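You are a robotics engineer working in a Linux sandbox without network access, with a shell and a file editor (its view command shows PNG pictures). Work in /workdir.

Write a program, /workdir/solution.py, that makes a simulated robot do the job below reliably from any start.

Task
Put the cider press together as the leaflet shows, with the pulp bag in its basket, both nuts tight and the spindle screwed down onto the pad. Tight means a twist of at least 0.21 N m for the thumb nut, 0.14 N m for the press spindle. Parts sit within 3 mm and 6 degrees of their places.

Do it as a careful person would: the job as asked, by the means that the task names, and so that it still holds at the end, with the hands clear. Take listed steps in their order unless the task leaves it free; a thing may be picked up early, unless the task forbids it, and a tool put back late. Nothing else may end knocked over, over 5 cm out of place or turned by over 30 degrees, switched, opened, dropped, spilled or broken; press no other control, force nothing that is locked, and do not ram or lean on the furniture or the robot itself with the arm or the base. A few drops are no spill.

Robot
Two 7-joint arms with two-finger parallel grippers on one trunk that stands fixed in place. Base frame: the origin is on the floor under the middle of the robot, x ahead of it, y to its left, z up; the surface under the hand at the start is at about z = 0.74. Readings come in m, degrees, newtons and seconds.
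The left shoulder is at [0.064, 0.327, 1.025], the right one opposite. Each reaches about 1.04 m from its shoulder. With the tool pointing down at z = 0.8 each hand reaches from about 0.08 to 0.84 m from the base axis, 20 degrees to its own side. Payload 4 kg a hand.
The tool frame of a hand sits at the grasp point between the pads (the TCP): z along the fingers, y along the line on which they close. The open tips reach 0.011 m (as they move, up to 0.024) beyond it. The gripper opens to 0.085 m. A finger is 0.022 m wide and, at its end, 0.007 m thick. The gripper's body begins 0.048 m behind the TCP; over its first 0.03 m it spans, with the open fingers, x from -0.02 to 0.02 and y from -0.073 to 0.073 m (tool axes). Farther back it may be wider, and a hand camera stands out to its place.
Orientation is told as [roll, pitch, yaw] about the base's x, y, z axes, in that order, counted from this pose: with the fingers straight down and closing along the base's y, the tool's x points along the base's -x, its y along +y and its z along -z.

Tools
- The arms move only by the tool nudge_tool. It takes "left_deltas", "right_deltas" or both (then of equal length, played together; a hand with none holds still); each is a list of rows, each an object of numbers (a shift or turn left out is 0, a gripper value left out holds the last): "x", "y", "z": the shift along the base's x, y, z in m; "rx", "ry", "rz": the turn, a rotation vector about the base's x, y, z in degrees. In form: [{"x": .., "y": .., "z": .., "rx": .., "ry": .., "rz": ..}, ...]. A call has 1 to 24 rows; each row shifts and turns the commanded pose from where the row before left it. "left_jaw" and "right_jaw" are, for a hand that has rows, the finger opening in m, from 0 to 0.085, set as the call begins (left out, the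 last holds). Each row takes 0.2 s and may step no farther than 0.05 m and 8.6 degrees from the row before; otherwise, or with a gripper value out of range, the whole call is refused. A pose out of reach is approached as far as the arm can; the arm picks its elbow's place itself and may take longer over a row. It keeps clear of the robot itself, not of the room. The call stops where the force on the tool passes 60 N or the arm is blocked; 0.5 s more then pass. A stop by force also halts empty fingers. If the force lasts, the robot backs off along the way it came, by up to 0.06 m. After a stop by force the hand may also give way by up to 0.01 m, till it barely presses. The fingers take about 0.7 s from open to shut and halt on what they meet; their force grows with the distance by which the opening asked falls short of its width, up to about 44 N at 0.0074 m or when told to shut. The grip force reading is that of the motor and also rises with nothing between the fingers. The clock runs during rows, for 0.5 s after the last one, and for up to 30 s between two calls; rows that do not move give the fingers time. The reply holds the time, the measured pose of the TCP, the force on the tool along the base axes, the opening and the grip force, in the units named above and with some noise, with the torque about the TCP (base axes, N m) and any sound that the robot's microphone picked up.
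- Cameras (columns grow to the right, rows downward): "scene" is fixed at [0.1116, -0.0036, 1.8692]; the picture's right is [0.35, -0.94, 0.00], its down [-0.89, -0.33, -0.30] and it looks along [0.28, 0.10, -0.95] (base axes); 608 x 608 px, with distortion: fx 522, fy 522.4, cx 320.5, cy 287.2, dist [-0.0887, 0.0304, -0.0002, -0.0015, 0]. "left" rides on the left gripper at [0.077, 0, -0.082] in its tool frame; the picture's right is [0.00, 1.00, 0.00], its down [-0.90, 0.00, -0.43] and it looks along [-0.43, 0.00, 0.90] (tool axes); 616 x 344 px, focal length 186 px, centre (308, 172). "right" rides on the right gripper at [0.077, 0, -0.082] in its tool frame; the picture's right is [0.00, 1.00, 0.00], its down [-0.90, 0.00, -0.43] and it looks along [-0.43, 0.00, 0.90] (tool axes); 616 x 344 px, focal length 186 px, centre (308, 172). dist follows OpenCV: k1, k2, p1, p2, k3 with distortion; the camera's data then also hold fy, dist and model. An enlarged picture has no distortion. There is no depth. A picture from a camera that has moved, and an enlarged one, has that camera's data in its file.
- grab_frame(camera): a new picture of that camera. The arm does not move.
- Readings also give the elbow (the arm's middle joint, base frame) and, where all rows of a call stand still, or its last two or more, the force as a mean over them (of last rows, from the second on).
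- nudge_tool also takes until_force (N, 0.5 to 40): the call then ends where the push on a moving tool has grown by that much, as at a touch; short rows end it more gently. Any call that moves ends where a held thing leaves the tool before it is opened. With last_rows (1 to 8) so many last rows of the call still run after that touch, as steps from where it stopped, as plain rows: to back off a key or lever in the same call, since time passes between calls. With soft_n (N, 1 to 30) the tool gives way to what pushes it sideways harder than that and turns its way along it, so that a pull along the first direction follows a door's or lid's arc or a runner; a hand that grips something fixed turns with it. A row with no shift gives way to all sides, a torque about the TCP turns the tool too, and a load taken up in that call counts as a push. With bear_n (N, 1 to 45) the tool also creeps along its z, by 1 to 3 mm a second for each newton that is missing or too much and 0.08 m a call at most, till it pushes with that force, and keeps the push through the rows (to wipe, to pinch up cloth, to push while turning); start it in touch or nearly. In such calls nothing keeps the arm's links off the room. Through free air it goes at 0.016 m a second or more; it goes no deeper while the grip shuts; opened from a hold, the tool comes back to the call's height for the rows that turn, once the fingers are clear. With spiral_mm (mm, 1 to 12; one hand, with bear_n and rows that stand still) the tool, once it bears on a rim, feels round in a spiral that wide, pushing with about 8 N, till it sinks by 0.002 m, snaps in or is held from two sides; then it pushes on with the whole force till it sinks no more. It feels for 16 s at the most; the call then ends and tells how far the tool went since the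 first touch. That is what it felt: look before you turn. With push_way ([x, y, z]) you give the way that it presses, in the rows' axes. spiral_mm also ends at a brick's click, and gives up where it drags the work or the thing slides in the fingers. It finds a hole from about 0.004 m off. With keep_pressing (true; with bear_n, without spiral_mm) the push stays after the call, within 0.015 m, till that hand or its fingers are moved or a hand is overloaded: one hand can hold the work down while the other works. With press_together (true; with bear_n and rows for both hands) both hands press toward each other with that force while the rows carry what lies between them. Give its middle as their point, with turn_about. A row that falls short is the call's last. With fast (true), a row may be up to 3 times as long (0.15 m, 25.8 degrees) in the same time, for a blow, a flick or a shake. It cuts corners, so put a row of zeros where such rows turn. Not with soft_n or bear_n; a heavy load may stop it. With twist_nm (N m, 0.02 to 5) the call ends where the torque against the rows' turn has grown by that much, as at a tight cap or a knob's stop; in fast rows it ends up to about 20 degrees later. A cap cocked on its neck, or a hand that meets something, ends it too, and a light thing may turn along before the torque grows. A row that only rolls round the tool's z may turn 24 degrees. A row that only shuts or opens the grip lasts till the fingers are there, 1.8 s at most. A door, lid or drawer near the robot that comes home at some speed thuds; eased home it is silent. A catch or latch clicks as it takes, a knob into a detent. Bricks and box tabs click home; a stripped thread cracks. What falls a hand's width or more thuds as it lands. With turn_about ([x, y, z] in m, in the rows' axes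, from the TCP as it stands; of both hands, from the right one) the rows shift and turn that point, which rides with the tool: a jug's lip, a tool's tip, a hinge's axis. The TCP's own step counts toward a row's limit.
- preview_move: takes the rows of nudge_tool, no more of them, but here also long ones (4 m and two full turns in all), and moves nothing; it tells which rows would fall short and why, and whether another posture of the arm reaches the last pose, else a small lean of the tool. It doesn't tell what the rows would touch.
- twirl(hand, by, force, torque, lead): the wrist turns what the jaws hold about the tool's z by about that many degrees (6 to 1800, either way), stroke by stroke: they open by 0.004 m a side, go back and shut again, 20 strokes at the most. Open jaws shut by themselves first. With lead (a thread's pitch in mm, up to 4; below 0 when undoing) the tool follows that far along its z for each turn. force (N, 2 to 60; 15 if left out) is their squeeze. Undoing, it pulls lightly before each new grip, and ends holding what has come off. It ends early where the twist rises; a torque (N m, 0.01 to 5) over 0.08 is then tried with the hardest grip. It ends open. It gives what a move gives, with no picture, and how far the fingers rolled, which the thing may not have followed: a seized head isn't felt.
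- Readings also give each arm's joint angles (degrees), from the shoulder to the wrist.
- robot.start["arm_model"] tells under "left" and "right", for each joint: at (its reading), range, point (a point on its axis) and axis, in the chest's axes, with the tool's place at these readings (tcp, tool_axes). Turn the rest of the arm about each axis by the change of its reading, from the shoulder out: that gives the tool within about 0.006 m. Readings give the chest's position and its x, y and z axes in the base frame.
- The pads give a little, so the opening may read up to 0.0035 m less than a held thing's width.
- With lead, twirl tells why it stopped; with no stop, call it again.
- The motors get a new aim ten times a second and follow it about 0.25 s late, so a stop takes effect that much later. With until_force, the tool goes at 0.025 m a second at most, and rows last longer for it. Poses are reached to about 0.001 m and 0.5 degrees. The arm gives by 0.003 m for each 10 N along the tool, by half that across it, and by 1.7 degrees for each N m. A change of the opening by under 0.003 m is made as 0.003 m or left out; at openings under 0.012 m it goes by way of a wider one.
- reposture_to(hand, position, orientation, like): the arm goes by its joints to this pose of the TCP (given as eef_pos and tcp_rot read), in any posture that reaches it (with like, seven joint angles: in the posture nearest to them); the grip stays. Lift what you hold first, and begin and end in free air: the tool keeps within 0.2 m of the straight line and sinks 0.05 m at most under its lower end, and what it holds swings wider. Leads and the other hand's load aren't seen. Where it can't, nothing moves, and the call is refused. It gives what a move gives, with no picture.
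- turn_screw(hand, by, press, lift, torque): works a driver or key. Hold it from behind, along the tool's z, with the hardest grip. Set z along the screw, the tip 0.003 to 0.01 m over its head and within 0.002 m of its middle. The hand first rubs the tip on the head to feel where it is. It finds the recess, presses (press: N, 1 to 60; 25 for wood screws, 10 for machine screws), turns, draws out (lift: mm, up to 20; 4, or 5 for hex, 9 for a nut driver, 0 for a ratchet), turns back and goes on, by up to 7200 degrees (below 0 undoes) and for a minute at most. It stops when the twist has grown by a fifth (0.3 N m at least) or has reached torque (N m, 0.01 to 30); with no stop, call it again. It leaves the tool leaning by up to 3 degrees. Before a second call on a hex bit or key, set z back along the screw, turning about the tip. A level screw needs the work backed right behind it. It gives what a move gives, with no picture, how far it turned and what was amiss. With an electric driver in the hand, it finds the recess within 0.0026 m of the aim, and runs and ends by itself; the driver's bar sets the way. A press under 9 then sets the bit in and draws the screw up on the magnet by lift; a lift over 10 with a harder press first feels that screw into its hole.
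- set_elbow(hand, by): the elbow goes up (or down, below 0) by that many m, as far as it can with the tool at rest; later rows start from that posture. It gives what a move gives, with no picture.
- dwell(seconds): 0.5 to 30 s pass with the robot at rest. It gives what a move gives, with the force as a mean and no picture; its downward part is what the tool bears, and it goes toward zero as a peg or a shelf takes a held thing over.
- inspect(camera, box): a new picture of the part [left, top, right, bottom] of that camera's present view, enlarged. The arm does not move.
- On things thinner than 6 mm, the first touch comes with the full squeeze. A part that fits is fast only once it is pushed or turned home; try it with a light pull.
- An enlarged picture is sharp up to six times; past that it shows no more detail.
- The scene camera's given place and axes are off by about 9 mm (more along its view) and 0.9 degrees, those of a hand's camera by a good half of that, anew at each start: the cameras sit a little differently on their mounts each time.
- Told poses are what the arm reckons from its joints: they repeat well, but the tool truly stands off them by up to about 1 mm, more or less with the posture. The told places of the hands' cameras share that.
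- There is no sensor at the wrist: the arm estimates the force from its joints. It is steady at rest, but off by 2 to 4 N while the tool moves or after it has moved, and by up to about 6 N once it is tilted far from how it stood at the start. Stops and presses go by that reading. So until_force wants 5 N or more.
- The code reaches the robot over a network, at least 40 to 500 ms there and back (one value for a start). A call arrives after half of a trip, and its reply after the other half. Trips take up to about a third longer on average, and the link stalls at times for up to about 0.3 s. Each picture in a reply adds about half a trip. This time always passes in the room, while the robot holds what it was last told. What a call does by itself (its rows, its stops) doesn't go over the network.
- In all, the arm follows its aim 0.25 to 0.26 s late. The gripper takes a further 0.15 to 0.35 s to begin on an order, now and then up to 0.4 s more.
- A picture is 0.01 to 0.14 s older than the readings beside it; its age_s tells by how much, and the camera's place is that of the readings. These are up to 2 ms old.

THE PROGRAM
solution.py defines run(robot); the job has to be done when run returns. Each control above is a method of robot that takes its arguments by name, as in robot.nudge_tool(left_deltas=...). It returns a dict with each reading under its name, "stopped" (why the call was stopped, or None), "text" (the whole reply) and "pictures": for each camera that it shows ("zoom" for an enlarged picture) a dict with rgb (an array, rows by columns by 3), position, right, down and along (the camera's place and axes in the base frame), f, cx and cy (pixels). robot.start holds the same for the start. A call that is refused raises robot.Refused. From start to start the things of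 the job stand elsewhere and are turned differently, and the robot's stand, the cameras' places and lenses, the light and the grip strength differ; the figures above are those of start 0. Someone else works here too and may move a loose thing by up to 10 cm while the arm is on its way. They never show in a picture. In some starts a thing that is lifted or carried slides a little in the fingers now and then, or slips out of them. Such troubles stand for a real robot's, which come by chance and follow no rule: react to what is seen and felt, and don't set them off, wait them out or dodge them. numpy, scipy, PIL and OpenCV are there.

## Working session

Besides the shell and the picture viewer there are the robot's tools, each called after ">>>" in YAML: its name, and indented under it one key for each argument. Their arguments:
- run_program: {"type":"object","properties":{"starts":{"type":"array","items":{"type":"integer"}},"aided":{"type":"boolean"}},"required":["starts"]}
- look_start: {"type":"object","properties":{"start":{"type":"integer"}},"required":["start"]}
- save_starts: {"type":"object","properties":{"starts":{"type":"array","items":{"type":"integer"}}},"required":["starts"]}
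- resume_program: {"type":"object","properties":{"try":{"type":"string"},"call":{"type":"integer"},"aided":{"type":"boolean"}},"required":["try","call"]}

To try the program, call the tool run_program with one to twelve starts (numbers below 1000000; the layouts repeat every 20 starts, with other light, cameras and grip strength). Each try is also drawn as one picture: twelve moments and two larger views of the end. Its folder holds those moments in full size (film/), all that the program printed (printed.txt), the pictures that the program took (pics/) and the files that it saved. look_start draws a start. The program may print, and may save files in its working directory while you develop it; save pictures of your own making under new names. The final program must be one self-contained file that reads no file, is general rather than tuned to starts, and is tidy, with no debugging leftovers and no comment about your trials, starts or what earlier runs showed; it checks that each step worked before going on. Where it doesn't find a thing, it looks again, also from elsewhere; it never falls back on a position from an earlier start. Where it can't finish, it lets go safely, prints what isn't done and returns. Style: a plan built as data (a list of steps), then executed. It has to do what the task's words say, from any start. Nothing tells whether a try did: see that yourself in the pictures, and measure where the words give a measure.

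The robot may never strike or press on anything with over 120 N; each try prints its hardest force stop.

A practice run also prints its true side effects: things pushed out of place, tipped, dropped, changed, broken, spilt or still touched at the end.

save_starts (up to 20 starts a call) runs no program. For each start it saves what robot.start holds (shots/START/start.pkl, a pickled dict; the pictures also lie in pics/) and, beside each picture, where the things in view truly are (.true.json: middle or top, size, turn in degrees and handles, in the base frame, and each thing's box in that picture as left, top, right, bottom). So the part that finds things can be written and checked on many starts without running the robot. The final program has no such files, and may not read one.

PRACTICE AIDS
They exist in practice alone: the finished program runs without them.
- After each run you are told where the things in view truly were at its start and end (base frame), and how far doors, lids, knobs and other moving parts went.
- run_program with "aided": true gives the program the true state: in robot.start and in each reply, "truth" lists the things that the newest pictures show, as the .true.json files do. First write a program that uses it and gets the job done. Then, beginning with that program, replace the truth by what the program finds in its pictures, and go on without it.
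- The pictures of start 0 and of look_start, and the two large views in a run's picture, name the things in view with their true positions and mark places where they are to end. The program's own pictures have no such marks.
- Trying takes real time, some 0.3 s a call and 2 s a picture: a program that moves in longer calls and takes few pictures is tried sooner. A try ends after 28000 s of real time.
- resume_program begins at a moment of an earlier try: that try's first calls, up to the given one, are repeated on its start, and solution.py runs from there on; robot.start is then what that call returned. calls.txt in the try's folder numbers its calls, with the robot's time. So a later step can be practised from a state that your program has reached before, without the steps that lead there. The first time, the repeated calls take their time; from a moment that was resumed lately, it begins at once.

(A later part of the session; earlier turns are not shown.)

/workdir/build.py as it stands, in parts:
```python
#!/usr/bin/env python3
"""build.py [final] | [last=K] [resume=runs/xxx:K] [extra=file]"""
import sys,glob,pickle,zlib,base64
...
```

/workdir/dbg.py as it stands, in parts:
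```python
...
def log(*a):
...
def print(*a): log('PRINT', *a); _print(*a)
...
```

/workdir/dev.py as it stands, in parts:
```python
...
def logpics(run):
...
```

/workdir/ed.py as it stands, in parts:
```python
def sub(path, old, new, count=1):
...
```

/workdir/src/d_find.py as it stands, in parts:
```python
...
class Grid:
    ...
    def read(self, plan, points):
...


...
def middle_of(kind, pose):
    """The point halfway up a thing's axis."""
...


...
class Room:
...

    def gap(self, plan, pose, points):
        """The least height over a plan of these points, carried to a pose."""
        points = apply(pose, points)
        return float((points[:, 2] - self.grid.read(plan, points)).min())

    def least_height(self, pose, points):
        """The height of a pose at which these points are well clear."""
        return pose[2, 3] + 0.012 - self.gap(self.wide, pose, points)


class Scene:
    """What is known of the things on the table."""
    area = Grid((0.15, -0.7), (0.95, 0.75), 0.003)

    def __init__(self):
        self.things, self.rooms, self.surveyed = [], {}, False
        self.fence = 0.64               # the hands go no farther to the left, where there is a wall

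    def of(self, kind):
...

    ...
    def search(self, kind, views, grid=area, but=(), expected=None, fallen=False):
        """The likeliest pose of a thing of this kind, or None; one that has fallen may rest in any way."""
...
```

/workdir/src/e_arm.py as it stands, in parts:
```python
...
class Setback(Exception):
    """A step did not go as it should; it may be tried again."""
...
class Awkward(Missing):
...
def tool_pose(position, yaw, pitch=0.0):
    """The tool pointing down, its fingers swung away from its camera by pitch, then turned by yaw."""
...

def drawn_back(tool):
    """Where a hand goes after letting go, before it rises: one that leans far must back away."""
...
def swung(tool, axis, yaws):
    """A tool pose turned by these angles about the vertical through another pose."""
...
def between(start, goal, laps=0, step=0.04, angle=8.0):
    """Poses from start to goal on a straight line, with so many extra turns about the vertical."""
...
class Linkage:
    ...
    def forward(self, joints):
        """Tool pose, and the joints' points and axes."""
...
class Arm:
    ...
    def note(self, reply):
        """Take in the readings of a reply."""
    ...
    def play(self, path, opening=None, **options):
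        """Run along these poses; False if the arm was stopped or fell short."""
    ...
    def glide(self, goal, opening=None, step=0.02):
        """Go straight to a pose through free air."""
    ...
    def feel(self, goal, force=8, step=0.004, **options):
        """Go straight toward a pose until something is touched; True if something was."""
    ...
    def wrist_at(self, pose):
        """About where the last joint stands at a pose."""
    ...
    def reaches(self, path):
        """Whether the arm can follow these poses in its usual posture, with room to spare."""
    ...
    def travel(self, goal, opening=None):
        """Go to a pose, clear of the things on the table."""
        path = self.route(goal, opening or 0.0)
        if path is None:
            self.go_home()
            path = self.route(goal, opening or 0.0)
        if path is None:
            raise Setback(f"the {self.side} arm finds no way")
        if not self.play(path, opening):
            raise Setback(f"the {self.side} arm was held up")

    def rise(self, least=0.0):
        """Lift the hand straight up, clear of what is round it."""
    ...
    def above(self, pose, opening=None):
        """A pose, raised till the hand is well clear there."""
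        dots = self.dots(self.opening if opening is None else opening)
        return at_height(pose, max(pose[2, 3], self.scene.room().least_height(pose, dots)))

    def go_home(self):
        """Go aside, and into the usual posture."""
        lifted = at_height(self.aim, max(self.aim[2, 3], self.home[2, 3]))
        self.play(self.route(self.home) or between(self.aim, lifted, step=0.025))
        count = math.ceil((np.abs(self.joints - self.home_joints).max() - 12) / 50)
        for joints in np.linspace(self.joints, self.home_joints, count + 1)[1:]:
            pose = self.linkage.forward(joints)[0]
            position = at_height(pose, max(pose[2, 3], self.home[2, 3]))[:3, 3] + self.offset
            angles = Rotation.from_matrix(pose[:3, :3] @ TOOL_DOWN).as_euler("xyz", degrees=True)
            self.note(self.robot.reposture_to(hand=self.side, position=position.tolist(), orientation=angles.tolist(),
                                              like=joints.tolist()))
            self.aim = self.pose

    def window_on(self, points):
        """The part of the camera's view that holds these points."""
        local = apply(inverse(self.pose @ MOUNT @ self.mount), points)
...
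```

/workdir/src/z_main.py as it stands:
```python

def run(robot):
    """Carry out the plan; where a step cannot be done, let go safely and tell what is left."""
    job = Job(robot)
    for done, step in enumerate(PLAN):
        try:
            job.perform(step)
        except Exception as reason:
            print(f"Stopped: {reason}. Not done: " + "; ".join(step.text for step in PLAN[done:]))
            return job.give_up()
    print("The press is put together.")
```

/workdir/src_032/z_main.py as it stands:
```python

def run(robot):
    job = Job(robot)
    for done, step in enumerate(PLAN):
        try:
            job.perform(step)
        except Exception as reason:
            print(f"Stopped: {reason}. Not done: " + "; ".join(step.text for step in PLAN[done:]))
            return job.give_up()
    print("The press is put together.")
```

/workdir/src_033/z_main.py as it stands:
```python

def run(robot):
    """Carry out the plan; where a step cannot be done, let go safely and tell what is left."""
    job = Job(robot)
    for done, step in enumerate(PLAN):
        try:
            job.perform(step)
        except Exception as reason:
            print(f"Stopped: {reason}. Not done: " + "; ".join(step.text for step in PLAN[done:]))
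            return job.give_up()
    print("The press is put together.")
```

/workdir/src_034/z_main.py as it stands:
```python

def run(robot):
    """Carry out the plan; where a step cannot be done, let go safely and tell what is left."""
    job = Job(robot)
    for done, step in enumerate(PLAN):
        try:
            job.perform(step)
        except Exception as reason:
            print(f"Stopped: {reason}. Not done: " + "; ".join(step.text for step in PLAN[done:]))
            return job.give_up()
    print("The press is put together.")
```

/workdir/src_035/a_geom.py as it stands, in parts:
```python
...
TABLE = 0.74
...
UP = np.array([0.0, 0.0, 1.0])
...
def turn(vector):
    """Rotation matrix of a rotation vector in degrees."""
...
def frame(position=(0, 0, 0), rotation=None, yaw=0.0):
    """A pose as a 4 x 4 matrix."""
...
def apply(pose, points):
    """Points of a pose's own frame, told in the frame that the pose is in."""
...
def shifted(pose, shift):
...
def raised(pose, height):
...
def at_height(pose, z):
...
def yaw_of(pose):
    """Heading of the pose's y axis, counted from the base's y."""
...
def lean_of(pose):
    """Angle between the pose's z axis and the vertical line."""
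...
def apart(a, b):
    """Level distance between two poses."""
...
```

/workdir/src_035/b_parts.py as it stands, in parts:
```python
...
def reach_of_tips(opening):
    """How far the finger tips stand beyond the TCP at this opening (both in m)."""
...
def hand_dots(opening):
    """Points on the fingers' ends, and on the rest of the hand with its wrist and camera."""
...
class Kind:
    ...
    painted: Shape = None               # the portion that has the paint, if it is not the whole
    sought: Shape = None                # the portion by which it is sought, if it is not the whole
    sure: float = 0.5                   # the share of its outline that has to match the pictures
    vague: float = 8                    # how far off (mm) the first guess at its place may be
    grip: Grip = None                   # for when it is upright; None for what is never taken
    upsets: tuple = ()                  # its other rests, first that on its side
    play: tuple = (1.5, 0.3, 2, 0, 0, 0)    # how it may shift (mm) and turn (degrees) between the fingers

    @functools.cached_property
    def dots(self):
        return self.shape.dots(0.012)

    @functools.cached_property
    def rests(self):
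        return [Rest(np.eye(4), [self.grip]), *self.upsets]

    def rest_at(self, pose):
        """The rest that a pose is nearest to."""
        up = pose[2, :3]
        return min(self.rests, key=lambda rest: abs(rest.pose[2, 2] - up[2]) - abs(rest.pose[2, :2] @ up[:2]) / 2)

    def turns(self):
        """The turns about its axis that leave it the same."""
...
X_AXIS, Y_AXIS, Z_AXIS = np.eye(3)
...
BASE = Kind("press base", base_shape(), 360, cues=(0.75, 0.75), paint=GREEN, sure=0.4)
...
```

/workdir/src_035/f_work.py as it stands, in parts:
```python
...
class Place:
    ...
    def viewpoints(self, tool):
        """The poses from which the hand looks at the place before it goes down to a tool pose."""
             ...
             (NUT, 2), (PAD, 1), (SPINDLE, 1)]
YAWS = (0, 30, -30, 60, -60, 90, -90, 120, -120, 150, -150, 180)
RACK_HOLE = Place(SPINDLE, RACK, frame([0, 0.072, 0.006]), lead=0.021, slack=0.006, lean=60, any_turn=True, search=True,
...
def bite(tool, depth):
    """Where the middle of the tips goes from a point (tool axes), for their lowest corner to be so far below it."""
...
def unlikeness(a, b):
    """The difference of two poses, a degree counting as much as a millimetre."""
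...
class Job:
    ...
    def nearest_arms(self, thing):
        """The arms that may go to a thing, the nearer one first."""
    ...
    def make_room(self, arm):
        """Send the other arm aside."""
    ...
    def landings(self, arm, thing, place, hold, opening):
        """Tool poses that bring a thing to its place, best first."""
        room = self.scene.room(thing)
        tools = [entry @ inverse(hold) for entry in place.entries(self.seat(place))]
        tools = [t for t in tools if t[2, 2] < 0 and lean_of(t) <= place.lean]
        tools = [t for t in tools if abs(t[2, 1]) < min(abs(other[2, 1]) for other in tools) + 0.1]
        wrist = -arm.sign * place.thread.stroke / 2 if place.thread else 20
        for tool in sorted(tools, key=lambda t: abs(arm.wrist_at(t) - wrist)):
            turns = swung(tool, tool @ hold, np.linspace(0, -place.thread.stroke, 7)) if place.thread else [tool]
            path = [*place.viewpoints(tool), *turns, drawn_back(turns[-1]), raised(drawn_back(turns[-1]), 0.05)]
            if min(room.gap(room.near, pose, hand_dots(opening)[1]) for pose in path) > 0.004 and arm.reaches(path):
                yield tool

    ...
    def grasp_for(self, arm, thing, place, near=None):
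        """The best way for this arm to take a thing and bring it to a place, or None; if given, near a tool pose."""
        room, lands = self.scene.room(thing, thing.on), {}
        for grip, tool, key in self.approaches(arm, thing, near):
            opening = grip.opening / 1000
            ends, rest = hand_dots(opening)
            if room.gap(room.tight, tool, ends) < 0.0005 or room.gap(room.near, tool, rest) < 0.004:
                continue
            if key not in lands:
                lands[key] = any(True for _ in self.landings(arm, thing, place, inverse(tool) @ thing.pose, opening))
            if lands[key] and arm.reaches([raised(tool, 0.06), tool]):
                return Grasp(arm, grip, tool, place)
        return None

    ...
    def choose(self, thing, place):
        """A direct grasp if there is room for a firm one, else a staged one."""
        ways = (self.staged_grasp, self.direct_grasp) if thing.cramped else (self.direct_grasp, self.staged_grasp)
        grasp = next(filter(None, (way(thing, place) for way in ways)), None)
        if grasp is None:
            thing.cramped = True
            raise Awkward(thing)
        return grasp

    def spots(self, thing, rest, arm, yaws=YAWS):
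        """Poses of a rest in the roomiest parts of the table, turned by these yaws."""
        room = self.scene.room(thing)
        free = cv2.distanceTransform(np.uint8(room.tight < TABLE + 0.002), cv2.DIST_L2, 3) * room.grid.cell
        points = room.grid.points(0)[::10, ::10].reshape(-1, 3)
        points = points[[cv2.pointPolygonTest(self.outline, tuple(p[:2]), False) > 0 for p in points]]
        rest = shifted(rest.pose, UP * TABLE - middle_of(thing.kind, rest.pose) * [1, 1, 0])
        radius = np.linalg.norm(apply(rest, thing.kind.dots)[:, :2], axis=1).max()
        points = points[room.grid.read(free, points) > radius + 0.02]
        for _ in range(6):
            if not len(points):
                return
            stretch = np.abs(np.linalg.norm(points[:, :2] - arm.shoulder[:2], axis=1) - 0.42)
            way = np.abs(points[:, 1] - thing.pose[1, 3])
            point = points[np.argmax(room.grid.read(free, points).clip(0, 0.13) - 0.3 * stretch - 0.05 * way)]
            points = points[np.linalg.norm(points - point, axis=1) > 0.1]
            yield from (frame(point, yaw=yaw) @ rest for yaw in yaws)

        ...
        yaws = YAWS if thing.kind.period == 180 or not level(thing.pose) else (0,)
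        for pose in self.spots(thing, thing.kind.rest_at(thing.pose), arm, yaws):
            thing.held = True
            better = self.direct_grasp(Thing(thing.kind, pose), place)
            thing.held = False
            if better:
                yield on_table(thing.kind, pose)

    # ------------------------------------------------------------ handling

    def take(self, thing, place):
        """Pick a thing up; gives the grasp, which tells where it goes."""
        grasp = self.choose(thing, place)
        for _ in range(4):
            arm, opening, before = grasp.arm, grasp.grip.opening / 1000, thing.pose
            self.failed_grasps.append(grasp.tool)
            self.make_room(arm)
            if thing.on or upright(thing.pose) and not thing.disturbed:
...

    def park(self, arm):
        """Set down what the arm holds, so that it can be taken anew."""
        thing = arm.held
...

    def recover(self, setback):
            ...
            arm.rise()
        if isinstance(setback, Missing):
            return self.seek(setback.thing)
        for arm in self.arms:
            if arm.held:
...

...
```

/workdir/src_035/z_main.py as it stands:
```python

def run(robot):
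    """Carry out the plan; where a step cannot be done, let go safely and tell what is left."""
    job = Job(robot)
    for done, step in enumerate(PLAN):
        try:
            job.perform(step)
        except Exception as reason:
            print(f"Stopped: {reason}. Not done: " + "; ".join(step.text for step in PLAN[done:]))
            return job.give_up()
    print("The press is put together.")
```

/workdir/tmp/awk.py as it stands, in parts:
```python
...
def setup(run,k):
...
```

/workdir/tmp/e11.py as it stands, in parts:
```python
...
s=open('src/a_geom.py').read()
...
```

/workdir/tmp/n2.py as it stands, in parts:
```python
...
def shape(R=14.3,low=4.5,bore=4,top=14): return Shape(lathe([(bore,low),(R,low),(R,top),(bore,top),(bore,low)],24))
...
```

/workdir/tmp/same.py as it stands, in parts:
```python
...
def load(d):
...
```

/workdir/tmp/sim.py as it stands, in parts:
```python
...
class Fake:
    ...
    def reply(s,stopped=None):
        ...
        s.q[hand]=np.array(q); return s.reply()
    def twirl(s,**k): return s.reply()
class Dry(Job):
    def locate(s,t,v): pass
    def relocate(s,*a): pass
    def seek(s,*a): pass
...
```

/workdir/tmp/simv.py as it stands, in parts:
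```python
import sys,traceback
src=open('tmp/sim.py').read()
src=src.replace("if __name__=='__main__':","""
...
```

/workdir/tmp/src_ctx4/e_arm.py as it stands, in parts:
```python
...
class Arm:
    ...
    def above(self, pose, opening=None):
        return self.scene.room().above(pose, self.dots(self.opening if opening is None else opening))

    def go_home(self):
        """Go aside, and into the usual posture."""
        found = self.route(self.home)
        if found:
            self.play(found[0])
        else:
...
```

```bash
cd /workdir && python3 - <<'EOF'
import glob,re
import numpy as np
for d in sorted(glob.glob('runs/02[3-9]_start*')+glob.glob('runs/03*_start*')):
    try: L=open(d+'/log.txt').read().split('\n')
    except: continue
    out=[]; drop=False; base=None
    for l in L:
        if l.startswith('STEP'): drop=False; st=l.split()[1]
        if l.startswith('PRINT') and 'slipped' in l: drop=True
        if l.startswith('FOUND press base'): base=re.search(r'\[(.*?)\]',l)[1]
        m=re.match(r'LOCATE (.*?) \[(.*?)\]',l)
        if m and not drop:
            v=np.array(m[2].split(),float)
            if np.linalg.norm(v[:2])>20: out.append(f'{st}:{m[1]} {np.linalg.norm(v[:2]):.0f}')
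        if l.startswith('SEEK') and not drop: out.append(f'{st}:seek {l[5:20]}')
    if out: print(d[5:],base,out[:4])
EOF
```

```text
023_start0 None ['12:pressing plate 50', '12:pressing plate 21']
023_start1 None ['11:pulp bag 25']
023_start6 None ['10:top hoop 53']
023_start7 None ['19:seek rack [0.548 0.3', '19:seek rack [0.548 0.3', '19:seek rack [0.548 0.3']
024_start12 None ['16:seek thumb nut [0.51']
025_start11 None ['11:pulp bag 61']
025_start12 None ['12:pressing plate 69']
025_start19 None ['11:pulp bag 101']
026_start21 None ['11:seek pulp bag [ 0.69', '11:seek pulp bag [ 0.7 ', '11:seek pulp bag [ 0.69', '11:seek pulp bag [ 0.69']
026_start22 None ['1:seek pocket ring [0.']
026_start25 None ['12:pressing plate 36', '12:pressing plate 29']
027_start23 None ['21:seek thumb nut [0.59']
029_start43 None ['10:seek top hoop [ 0.36']
029_start45 None ['11:pulp bag 61']
029_start53 None ['10:top hoop 59']
030_start43 None ['11:seek pulp bag [0.242', '11:pulp bag 40']
031_start54 None ['12:seek pressing plate ']
032_start45 None ['15:thumb nut 124']
033_start101 None ['17:seek thumb nut [ 0.6', '20:seek spindle [ 0.658', '20:seek spindle [ 0.658', '20:seek spindle [ 0.446']
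033_start105 None ['11:seek pulp bag [0.306']
033_start108 None ['20:seek spindle [ 0.253', '20:seek spindle [ 0.253', '20:seek spindle [ 0.501', '20:seek spindle [ 0.818']
033_start111 None ['2:seek pocket ring [ 0', '2:seek pocket ring [ 0', '2:seek pocket ring [ 0', '2:seek pocket ring [ 0']
034_start108 None ['11:pulp bag 75']
034_start113 None ['12:seek pressing plate ']
034_start116 None ['19:seek spindle [0.61  ', '19:seek spindle [0.61  ', '19:seek spindle [0.61  ', '19:seek spindle [0.608 ']
034_start119 None ['10:seek top hoop [ 0.32']
034_start120 None ['15:seek thumb nut [0.52', '15:seek thumb nut [0.52', '15:seek thumb nut [0.52', '15:seek thumb nut [0.52']
035_start122 None ['11:pulp bag 56', '11:pulp bag 21', '19:seek spindle [0.381 ']
035_start126 None ['1:pocket ring 56']
```

```bash
cd /workdir && cat > tmp/e2.py <<'EOF'
from ed import sub
sub('d','''    def gap(self, plan, pose, points):
''','''    @functools.cached_property
    def free(self):
        """How far each cell is from anything that stands on the table."""
        return cv2.distanceTransform(np.uint8(self.tight < TABLE + 0.002), cv2.DIST_L2, 3) * self.grid.cell

    def gap(self, plan, pose, points):
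''')
sub('d','''        return pose[2, 3] + 0.012 - self.gap(self.wide, pose, points)
''','''        return pose[2, 3] + 0.012 - self.gap(self.wide, pose, points)

    def above(self, pose, points):
        """A pose, raised till these points on it are well clear."""
        return at_height(pose, max(pose[2, 3], self.least_height(pose, points)))

    def admits(self, tool, opening):
        """Whether there is room for the hand at a tool pose."""
        ends, rest = hand_dots(opening)
        return self.gap(self.tight, tool, ends) >= 0.0005 and self.gap(self.near, tool, rest) >= 0.004
''')
sub('e','''        dots = self.dots(self.opening if opening is None else opening)
        return at_height(pose, max(pose[2, 3], self.scene.room().least_height(pose, dots)))
''','''        return self.scene.room().above(pose, self.dots(self.opening if opening is None else opening))

    def tuck_in(self):
        """Swing the elbow up if it has strayed far out to the side."""
        if abs(self.linkage.forward(self.joints)[1][3, 1]) > self.scene.fence - 0.09:
            self.note(self.robot.set_elbow(hand=self.side, by=0.1))
''')
sub('e','''        """Go to a pose, clear of the things on the table."""
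''','''        """Go to a pose, clear of the things on the table."""
        self.tuck_in()
''')
sub('e','''        lifted = at_height(self.aim, max(self.aim[2, 3], self.home[2, 3]))
''','''        self.tuck_in()
        lifted = at_height(self.aim, max(self.aim[2, 3], self.home[2, 3]))
''')
sub('e','''                                              like=joints.tolist()))
            self.aim = self.pose
''','''                                              like=joints.tolist()))
            self.aim = self.pose
            if self.reply["stopped"]:
                raise Setback(f"the {self.side} arm was held up")
''')
sub('f','''        for tool in sorted(tools, key=lambda t: abs(arm.wrist_at(t) - wrist)):
            turns = swung(tool, tool @ hold, np.linspace(0, -place.thread.stroke, 7)) if place.thread else [tool]
            path = [*place.viewpoints(tool), *turns, drawn_back(turns[-1]), raised(drawn_back(turns[-1]), 0.05)]
''','''        dots = np.concatenate([*hand_dots(opening), apply(hold, thing.kind.dots)])
        for tool in sorted(tools, key=lambda t: abs(arm.wrist_at(t) - wrist)):
            turns = swung(tool, tool @ hold, np.linspace(0, -place.thread.stroke, 7)) if place.thread else [tool]
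            path = [room.above(viewpoint, dots) for viewpoint in place.viewpoints(tool)]
            path += [*turns, drawn_back(turns[-1]), raised(drawn_back(turns[-1]), 0.05)]
''')
sub('f','''            ends, rest = hand_dots(opening)
            if room.gap(room.tight, tool, ends) < 0.0005 or room.gap(room.near, tool, rest) < 0.004:
                continue
''','''            if not room.admits(tool, opening):
                continue
''')
sub('f','''        if grasp is None:
            thing.cramped = True
            raise Awkward(thing)
        return grasp
''','''        if grasp is None:
            raise Awkward(thing)
        return grasp

    def among_parts(self, point):
        """Whether a point is over that part of the table where things were found."""
        return cv2.pointPolygonTest(self.outline, tuple(point[:2]), False) > 0
''')
sub('f','''        free = cv2.distanceTransform(np.uint8(room.tight < TABLE + 0.002), cv2.DIST_L2, 3) * room.grid.cell
        points = room.grid.points(0)[::10, ::10].reshape(-1, 3)
        points = points[[cv2.pointPolygonTest(self.outline, tuple(p[:2]), False) > 0 for p in points]]
''','''        points = np.array(list(filter(self.among_parts, room.grid.points(0)[::10, ::10].reshape(-1, 3))))
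''')
sub('f','room.grid.read(free, points) > radius','room.grid.read(room.free, points) > radius')
sub('f','''            point = points[np.argmax(room.grid.read(free, points).clip(0, 0.13) - 0.3 * stretch - 0.05 * way)]''',
'''            point = points[np.argmax(room.grid.read(room.free, points).clip(0, 0.13) - 0.3 * stretch - 0.05 * way)]''')
sub('f','''    # ------------------------------------------------------------ handling
''','''    def ways_out(self, thing):
        """Level directions in which a thing can slide away from its neighbours, the roomiest first."""
        room, dots = self.scene.room(thing), apply(thing.pose, thing.kind.dots)
        middle, ways = dots.mean(0), []
        for way in (turn([0, 0, heading]) @ X_AXIS for heading in range(0, 360, 15)):
            sunk = [np.mean(dots[:, 2] + 0.003 < room.grid.read(room.tight, dots + way * s)) for s in STROKE]
            if max(sunk) <= sunk[0] + 0.02 and (self.among_parts(middle + way * STROKE[-1]) or way[0] > 0):
                ways.append(way)
        return sorted(ways, key=lambda way: -room.grid.read(room.free, dots + way * STROKE[-1]).mean())

    def shoves(self, thing):
        """Arms, with strokes of their shut fingers that push a thing along such a way."""
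        room, whole = self.scene.room(thing), self.scene.room()
        points = apply(thing.pose, np.outer((0.5, 0.2, 0.8), thing.kind.shape.high * UP))
        for way, point, pitch, yaw in itertools.product(self.ways_out(thing), points, (0, 20, -20, 40, -40), YAWS):
            tool = tool_pose(point, yaw, pitch)
            tool = tool @ frame(bite(tool, 0.002) - UP * reach_of_tips(0))
            behind = (shifted(tool, -way * s) for s in STROKE + 0.01)
            start = next((shifted(pose, -way * 0.003) for pose in behind if whole.admits(pose, 0.0)), tool)
            stroke = [shifted(start, way * s) for s in STROKE]
            if (whole.admits(start, 0.0) and all(room.admits(pose, 0.0) for pose in stroke)
                    and all(unlikeness(start, other) > 40 for other in self.failed_grasps)):
                yield from ((arm, stroke) for arm in self.nearest_arms(thing)
                            if arm.reaches([arm.above(start, 0.0), *stroke]))

    # ------------------------------------------------------------ handling
''')
sub('f','''YAWS = (''','''STROKE = np.linspace(0, 0.06, 7)        # stations of a push that frees a thing
YAWS = (''')
sub('f','''    def park(self, arm):
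''','''    def shove(self, thing):
        """Push a thing into the open, if there is a way to."""
        for arm, stroke in itertools.islice(self.shoves(thing), 1):
            self.failed_grasps.append(stroke[0])
            self.make_room(arm)
            arm.travel(arm.above(stroke[0], 0.0), 0.0)
            if not arm.feel(stroke[0], step=0.005):
                thing.disturbed = True
                arm.feel(stroke[-1], force=10)
                arm.glide(shifted(arm.aim, (stroke[0] - stroke[1])[:3, 3] / 2))
            arm.rise(0.04)

    def park(self, arm):
''')
sub('f','''        if isinstance(setback, Missing):
            return self.seek(setback.thing)
''','''        if isinstance(setback, Awkward):
            if setback.thing.cramped and not setback.thing.on:
                self.shove(setback.thing)
            setback.thing.cramped = True
        if isinstance(setback, Missing):
            return self.seek(setback.thing)
''')
sub('z','def run(robot):','\ndef run(robot):')
sub('tmp/sim.py','''    def twirl(s,**k): return s.reply()
''','''    def twirl(s,**k): return s.reply()
    def set_elbow(s,**k): s.ev.append('elbow'); return s.reply()
''')
EOF
./py tmp/e2.py; head -3 src/z_main.py; cat > tmp/awk4.py <<'EOF'
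from tmp.awk import *
for run,k,name in (('035_start123',15,'thumb nut'),('035_start126',2,'stave'),('035_start127',19,'spindle'),('035_start128',8,'stave')):
    job,sc,TG=setup(run,k)
    Q=logpics(run); P=Q[list(Q)[-1]]
    for t,(n,pose,h) in zip(sc.things,P['things']):
        if apart(t.pose,pose)>0.03 and n==name: thing=t; t.on=None
        t.pose=pose
    print(run,thing.kind.name,middle_of(thing.kind,thing.pose).round(3),'base',sc.of(BASE)[0].pose[:2,3].round(3),round(yaw_of(sc.of(BASE)[0].pose)),'axis',thing.pose[:3,2].round(2))
    print('  ways',[round(math.degrees(math.atan2(w[1],w[0]))) for w in job.ways_out(thing)])
    t0=time.time()
    for arm,st in itertools.islice(job.shoves(thing),3):
        print('  ',arm.side,st[0][:3,3].round(3),(st[-1]-st[0])[:3,3].round(3),round(yaw_of(st[0])),round(lean_of(st[0])),f'{time.time()-t0:.1f}s'); job.failed_grasps.append(st[0])
    print('  total',time.time()-t0)
EOF
./py tmp/awk4.py
```

```text
def run(robot):
035_start123 thumb nut [0.516 0.089 0.754] base [0.392 0.098] -172 axis [ 0.05 -1.    0.  ]
  ways [-60, -45, -75, -30, -15, 0, -90, 15, -105, -120]
  total 0.8338053226470947
035_start126 stave [0.543 0.066 0.776] base [ 0.501 -0.04 ] -95 axis [-0.26 -0.69  0.68]
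  ways [0, 15, -15, -30]
   left [0.489 0.039 0.819] [0.06 0.   0.  ] 60 20 0.1s
   right [0.489 0.039 0.819] [0.06 0.   0.  ] 60 20 0.1s
   left [0.497 0.039 0.819] [0.06 0.   0.  ] 120 20 0.1s
  total 0.10363912582397461
035_start127 spindle [0.523 0.089 0.778] base [ 0.467 -0.001] 19 axis [-0.29 -0.48  0.83]
  ways [45, 30, 60, 75, 90, 105, 15, 120, 135, 0, 150]
   left [0.493 0.109 0.781] [0.06 0.   0.  ] -60 20 0.7s
   right [0.493 0.109 0.781] [0.06 0.   0.  ] -60 20 0.7s
   left [0.463 0.086 0.823] [0.06 0.   0.  ] -90 20 0.8s
  total 0.767751932144165
035_start128 stave [0.539 0.127 0.792] base [0.476 0.075] 15 axis [ 0.66 -0.75  0.01]
  ways [75, 60, 90, 45, 30, 105, 15, 120, -45, -15, 135, -30]
  total 0.9421217441558838
```

```bash
cd /workdir && python3 - <<'EOF'
import re
s=open('src/f_work.py').read()
a=s.index('    def shoves(self, thing):'); b=s.index('    # ------------------------------------------------------------ handling')
s=s[:a]+'''    def drags(self, thing):
        """Arms, with strokes that begin with the shut fingers on top of a thing and lead along such a way."""
        room, top = self.scene.room(thing), self.scene.room().tight
        dots = apply(thing.pose, thing.kind.shape.dots(0.006))
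        points = [dot for dot in dots if dot[2] > room.grid.read(top, dot) - 0.003]
        points = sorted(points, key=lambda point: math.dist(point[:2], dots.mean(0)[:2]))[:30:6]
        for way, point, pitch, yaw in itertools.product(self.ways_out(thing), points, (0, 20, -20, 40, -40), YAWS):
            tool = tool_pose(point, yaw, pitch)
            lowest = apply(tool, [math.copysign(0.011, -tool[2, 0]) * bool(pitch), 0, reach_of_tips(0)])
            stroke = [shifted(tool, point - lowest + way * s) for s in STROKE]
            if all(unlikeness(stroke[0], other) > 40 for other in self.failed_grasps):
                if all(room.admits(raised(pose, -0.004), 0.0) for pose in stroke):
                    yield from ((arm, stroke) for arm in self.nearest_arms(thing)
                                if arm.reaches([arm.above(stroke[0], 0.0), *stroke]))

'''+s[b:]
a=s.index('    def shove(self, thing):'); b=s.index('    def park(self, arm):')
s=s[:a]+'''    def drag(self, thing):
        """Draw a thing into the open under the shut fingers, if there is a way to."""
        for arm, stroke in itertools.islice(self.drags(thing), 1):
            self.failed_grasps.append(stroke[0])
            self.make_room(arm)
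            arm.travel(arm.above(raised(stroke[0], 0.03), 0.0), 0.0)
            thing.disturbed = True
            arm.feel(raised(stroke[0], -0.004), force=6, step=0.003)
            end = at_height(stroke[-1], arm.aim[2, 3])
            arm.play(between(arm.aim, end, step=0.004), bear_n=5, push_way=[0, 0, -1])
            arm.aim = arm.pose
            arm.rise(0.04)

'''+s[b:]
s=s.replace('self.shove(','self.drag(').replace('stations of a push that frees a thing','stations along which a thing is dragged free')
open('src/f_work.py','w').write(s)
EOF
sed -i 's/job.shoves/job.drags/' tmp/awk4.py; ./py tmp/awk4.py; grep -n "def dots" -A12 src/a_geom.py; for r in 123 126 127 128; do grep -B1 -m2 "cannot be taken" runs/035_start$r/log.txt | cut -c1-100; grep -B3 -m2 "cannot be taken" runs/035_start$r/log.txt | grep -m1 "^#" | cut -c1-60;  grep -m1 -A3 "cannot be taken" runs/035_start$r/log.txt | grep "^#" | cut -c1-60; done
```

```text
035_start123 thumb nut [0.516 0.089 0.754] base [0.392 0.098] -172 axis [ 0.05 -1.    0.  ]
  ways [-60, -45, -75, -30, -15, 0, -90, 15, -105, -120]
   left [0.52  0.079 0.794] [ 0.03  -0.052  0.   ] 90 40 0.1s
   right [0.52  0.079 0.794] [ 0.03  -0.052  0.   ] 90 40 0.1s
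   right [0.515 0.078 0.793] [ 0.03  -0.052  0.   ] 150 40 0.1s
  total 0.14912033081054688
035_start126 stave [0.543 0.066 0.776] base [ 0.501 -0.04 ] -95 axis [-0.26 -0.69  0.68]
  ways [0, 15, -15, -30]
   left [0.521 0.043 0.837] [0.06 0.   0.  ] 90 20 0.0s
   right [0.521 0.043 0.837] [0.06 0.   0.  ] 90 20 0.1s
   left [0.518 0.035 0.836] [0.06 0.   0.  ] 60 40 0.1s
  total 0.06572699546813965
035_start127 spindle [0.523 0.089 0.778] base [ 0.467 -0.001] 19 axis [-0.29 -0.48  0.83]
  ways [45, 30, 60, 75, 90, 105, 15, 120, 135, 0, 150]
   left [0.512 0.088 0.843] [0.042 0.042 0.   ] -90 40 0.1s
   left [0.515 0.087 0.843] [0.042 0.042 0.   ] 60 40 0.1s
   left [0.508 0.087 0.843] [0.042 0.042 0.   ] 120 40 0.1s
  total 0.10772871971130371
035_start128 stave [0.539 0.127 0.792] base [0.476 0.075] 15 axis [ 0.66 -0.75  0.01]
  ways [75, 60, 90, 45, 30, 105, 15, 120, -45, -15, 135, -30]
   left [0.529 0.14  0.823] [0.016 0.058 0.   ] -90 40 0.1s
   left [0.532 0.139 0.823] [0.016 0.058 0.   ] 60 40 0.1s
  total 0.9656126499176025
156:    def dots(self, spacing):
157-        """Points all over the surface."""
158-        count = math.ceil(np.linalg.norm(self.triangles - np.roll(self.triangles, 1, 1), axis=2).max() / spacing)
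159-        shares = np.array([(a, b, count - a - b) for a in range(count + 1) for b in range(count + 1 - a)]) / count
160-        points = np.einsum("sk,tki->sti", shares, self.triangles).reshape(-1, 3)
161-        points = np.concatenate([self.triangles.reshape(-1, 3), points])
162-        return points[np.unique(np.floor(points / spacing), axis=0, return_index=True)[1]]
163-
164-    def corners(self):
165-        """The corners of the box round it."""
166-        return np.array(list(itertools.product(*zip(self.low, self.high))))
167-
SEEK thumb nut [0.517 0.08  0.754] -177 90 true-est [-0.9  1.4 -1.3] yaw 0.2 tilt 90 c [0.516, 0.088
PRINT start the first thumb nut on its thread: the thumb nut cannot be taken as it lies
--
SEEK thumb nut [0.516 0.097 0.754] 1 90 true-est [-0.4 -1.5 -1.3] yaw 0.3 tilt 90 c [0.516, 0.088, 0
PRINT start the first thumb nut on its thread: the thumb nut cannot be taken as it lies
#618 nudge_ l deltas=1r[0.0,0.0,0.0,0.0,0.0,0.0] t=1396.3 p=
#619 nudge_ r deltas=1r[0.0,0.0,0.0,0.0,0.0,0.0] t=1397.2 p=
#620 nudge_ l deltas=24r[24.0,-93.5,-27.5,1.4,-7.0,-185.5] j
LOCATE stave [-0.2  2.1 -1.3  0.6  0.1 -5.7] true-est [-0.6  0.3 -0.8] yaw 0.7 tilt 46 c [0.543, 0.0
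PRINT stand stave 1 in its pocket: the stave cannot be taken as it lies
--
SEEK stave [0.555 0.097 0.745] -22 47 true-est [-0.2  0.4 -2.8] yaw 0.5 tilt 46 c [0.543, 0.066, 0.7
PRINT stand stave 1 in its pocket: the stave cannot be taken as it lies
#110 nudge_ l deltas=1r[0.0,0.0,0.0,0.0,0.0,0.0] t=245.5 p=[
#111 nudge_ r deltas=1r[0.0,0.0,0.0,0.0,0.0,0.0] t=246.2 p=[
#112 nudge_ l deltas=24r[-3.6,16.3,130.8,0.0,-0.1,-182.5] ja
SEEK spindle [0.536 0.11  0.743] 20 35 
PRINT start the spindle on its thread: the spindle cannot be taken as it lies
--
SEEK spindle [0.536 0.11  0.743] 20 35 
PRINT start the spindle on its thread: the spindle cannot be taken as it lies
#828 nudge_ l deltas=11r[-18.4,59.2,-7.3,-9.7,5.4,80.0] jaw=
#830 nudge_ l deltas=1r[0.0,0.0,0.0,0.0,0.0,0.0] t=1837.0 p=
#831 nudge_ r deltas=1r[0.0,0.0,0.0,0.0,0.0,0.0] t=1837.9 p=
#832 nudge_ l deltas=24r[24.5,-64.0,-4.3,0.8,-7.4,-186.1] ja
SEEK stave [0.508 0.161 0.791] -20 88 true-est [0.1 1.9 2.5] yaw 60.7 tilt 90 c [0.539, 0.129, 0.795
PRINT stand stave 7 in its pocket: the stave cannot be taken as it lies
--
SEEK stave [0.569 0.093 0.794] 139 89 true-est [0.6 1.7 2.3] yaw 82.0 tilt 90 c [0.539, 0.129, 0.795
PRINT stand stave 7 in its pocket: the stave cannot be taken as it lies
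#376 nudge_ l deltas=1r[0.0,0.0,0.0,0.0,0.0,0.0] t=827.3 p=[
#377 nudge_ r deltas=1r[0.0,0.0,0.0,0.0,0.0,0.0] t=828.0 p=[
#378 nudge_ l deltas=24r[69.4,-99.4,6.8,1.9,-7.0,-189.2] jaw
```

```bash
cd /workdir && python3 - <<'EOF'
s=open('build.py').read()
s=s.replace("""        s+=f"\\nRESUME=""","""        if 'fallen' in a:
            P=[p for p in pickle.load(open(d+'/log.pkl','rb'))['pics'] if p['n']<=sn['n']][-1]
            sn['things']=[(t[0],p[1],None,None,0) if t[0]==a['fallen'].replace('_',' ') and abs(t[1]-p[1])[:3,3].max()>0.03 else (t[0],p[1],*t[2:]) for t,p in zip(sn['things'],P['things'])]
        s+=f"\\nRESUME=""")
open('build.py','w').write(s)
EOF
head -1 build.py; cat py; ./py build.py skip last=4 resume=runs/035_start126:2 call=111 fallen=stave
```

```text
#!/usr/bin/env python3
#!/bin/bash
PYTHONPATH=/workdir:/workdir/tmp:$PYTHONPATH exec python3 "$@"
resume at call 111
```

>>> resume_program:
  try: "035_start126"
  call: 111
  aided: true

```text
start 126: the program ran to its end; ended at 749 s after 186 calls; force stops 0; side effects: none; picture: runs/036_start126/film.png
truly, at the start (base frame, m): press base middle [0.489, -0.04, 0.831], turned -94.0 degrees; pocket ring middle [0.369, 0.233, 0.752], turned 116.0 degrees; stave middle [0.505, 0.36, 0.792], turned -86.0 degrees; stave middle [0.509, 0.294, 0.792], turned -86.0 degrees; stave middle [0.514, 0.228, 0.792], turned -86.0 degrees; stave middle [0.518, 0.162, 0.792], turned -86.0 degrees; stave middle [0.55, 0.363, 0.792], turned -86.0 degrees; stave middle [0.554, 0.297, 0.792], turned -86.0 degrees; stave middle [0.558, 0.231, 0.792], turned -86.0 degrees; stave middle [0.563, 0.165, 0.792], turned -86.0 degrees; top hoop middle [0.442, -0.285, 0.75], turned -91.0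 degrees; pulp bag middle [0.304, 0.393, 0.784], turned 90.0 degrees; pressing plate middle [0.385, -0.503, 0.755], turned 169.0 degrees; pressure pad middle [0.29, -0.063, 0.748], turned -162.0 degrees; cross beam middle [0.565, -0.334, 0.748], turned -88.0 degrees; thumb nut middle [0.701, -0.368, 0.747], turned -29.0 degrees
truly, at the end (base frame, m): press base middle [0.489, -0.04, 0.831], turned -94.0 degrees; pocket ring middle [0.5, -0.04, 0.788], turned 85.0 degrees; stave middle [0.505, 0.36, 0.792], turned -86.0 degrees; stave middle [0.509, 0.294, 0.792], turned -86.0 degrees; stave middle [0.514, 0.228, 0.792], turned -86.0 degrees; stave middle [0.552, -0.024, 0.826], turned 107.0 degrees; stave middle [0.55, 0.363, 0.792], turned -86.0 degrees; stave middle [0.554, 0.297, 0.792], turned -86.0 degrees; stave middle [0.558, 0.231, 0.792], turned -86.0 degrees; stave middle [0.526, 0.008, 0.826], turned -27.0 degrees; top hoop middle [0.442, -0.285, 0.75], turned -91.0 degrees; pulp bag middle [0.304, 0.393, 0.784], turned 90.0 degrees; pressing plate middle [0.385, -0.503, 0.755], turned 169.0 degrees; pressure pad middle [0.29, -0.063, 0.748], turned -162.0 degrees; cross beam middle [0.565, -0.334, 0.748], turned -88.0 degrees; thumb nut middle [0.701, -0.368, 0.747], turned -29.0 degrees
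stand stave 1 in its pocket: the stave cannot be taken as it lies
stand stave 1 in its pocket: the stave cannot be taken as it lies
The press is put together.
```

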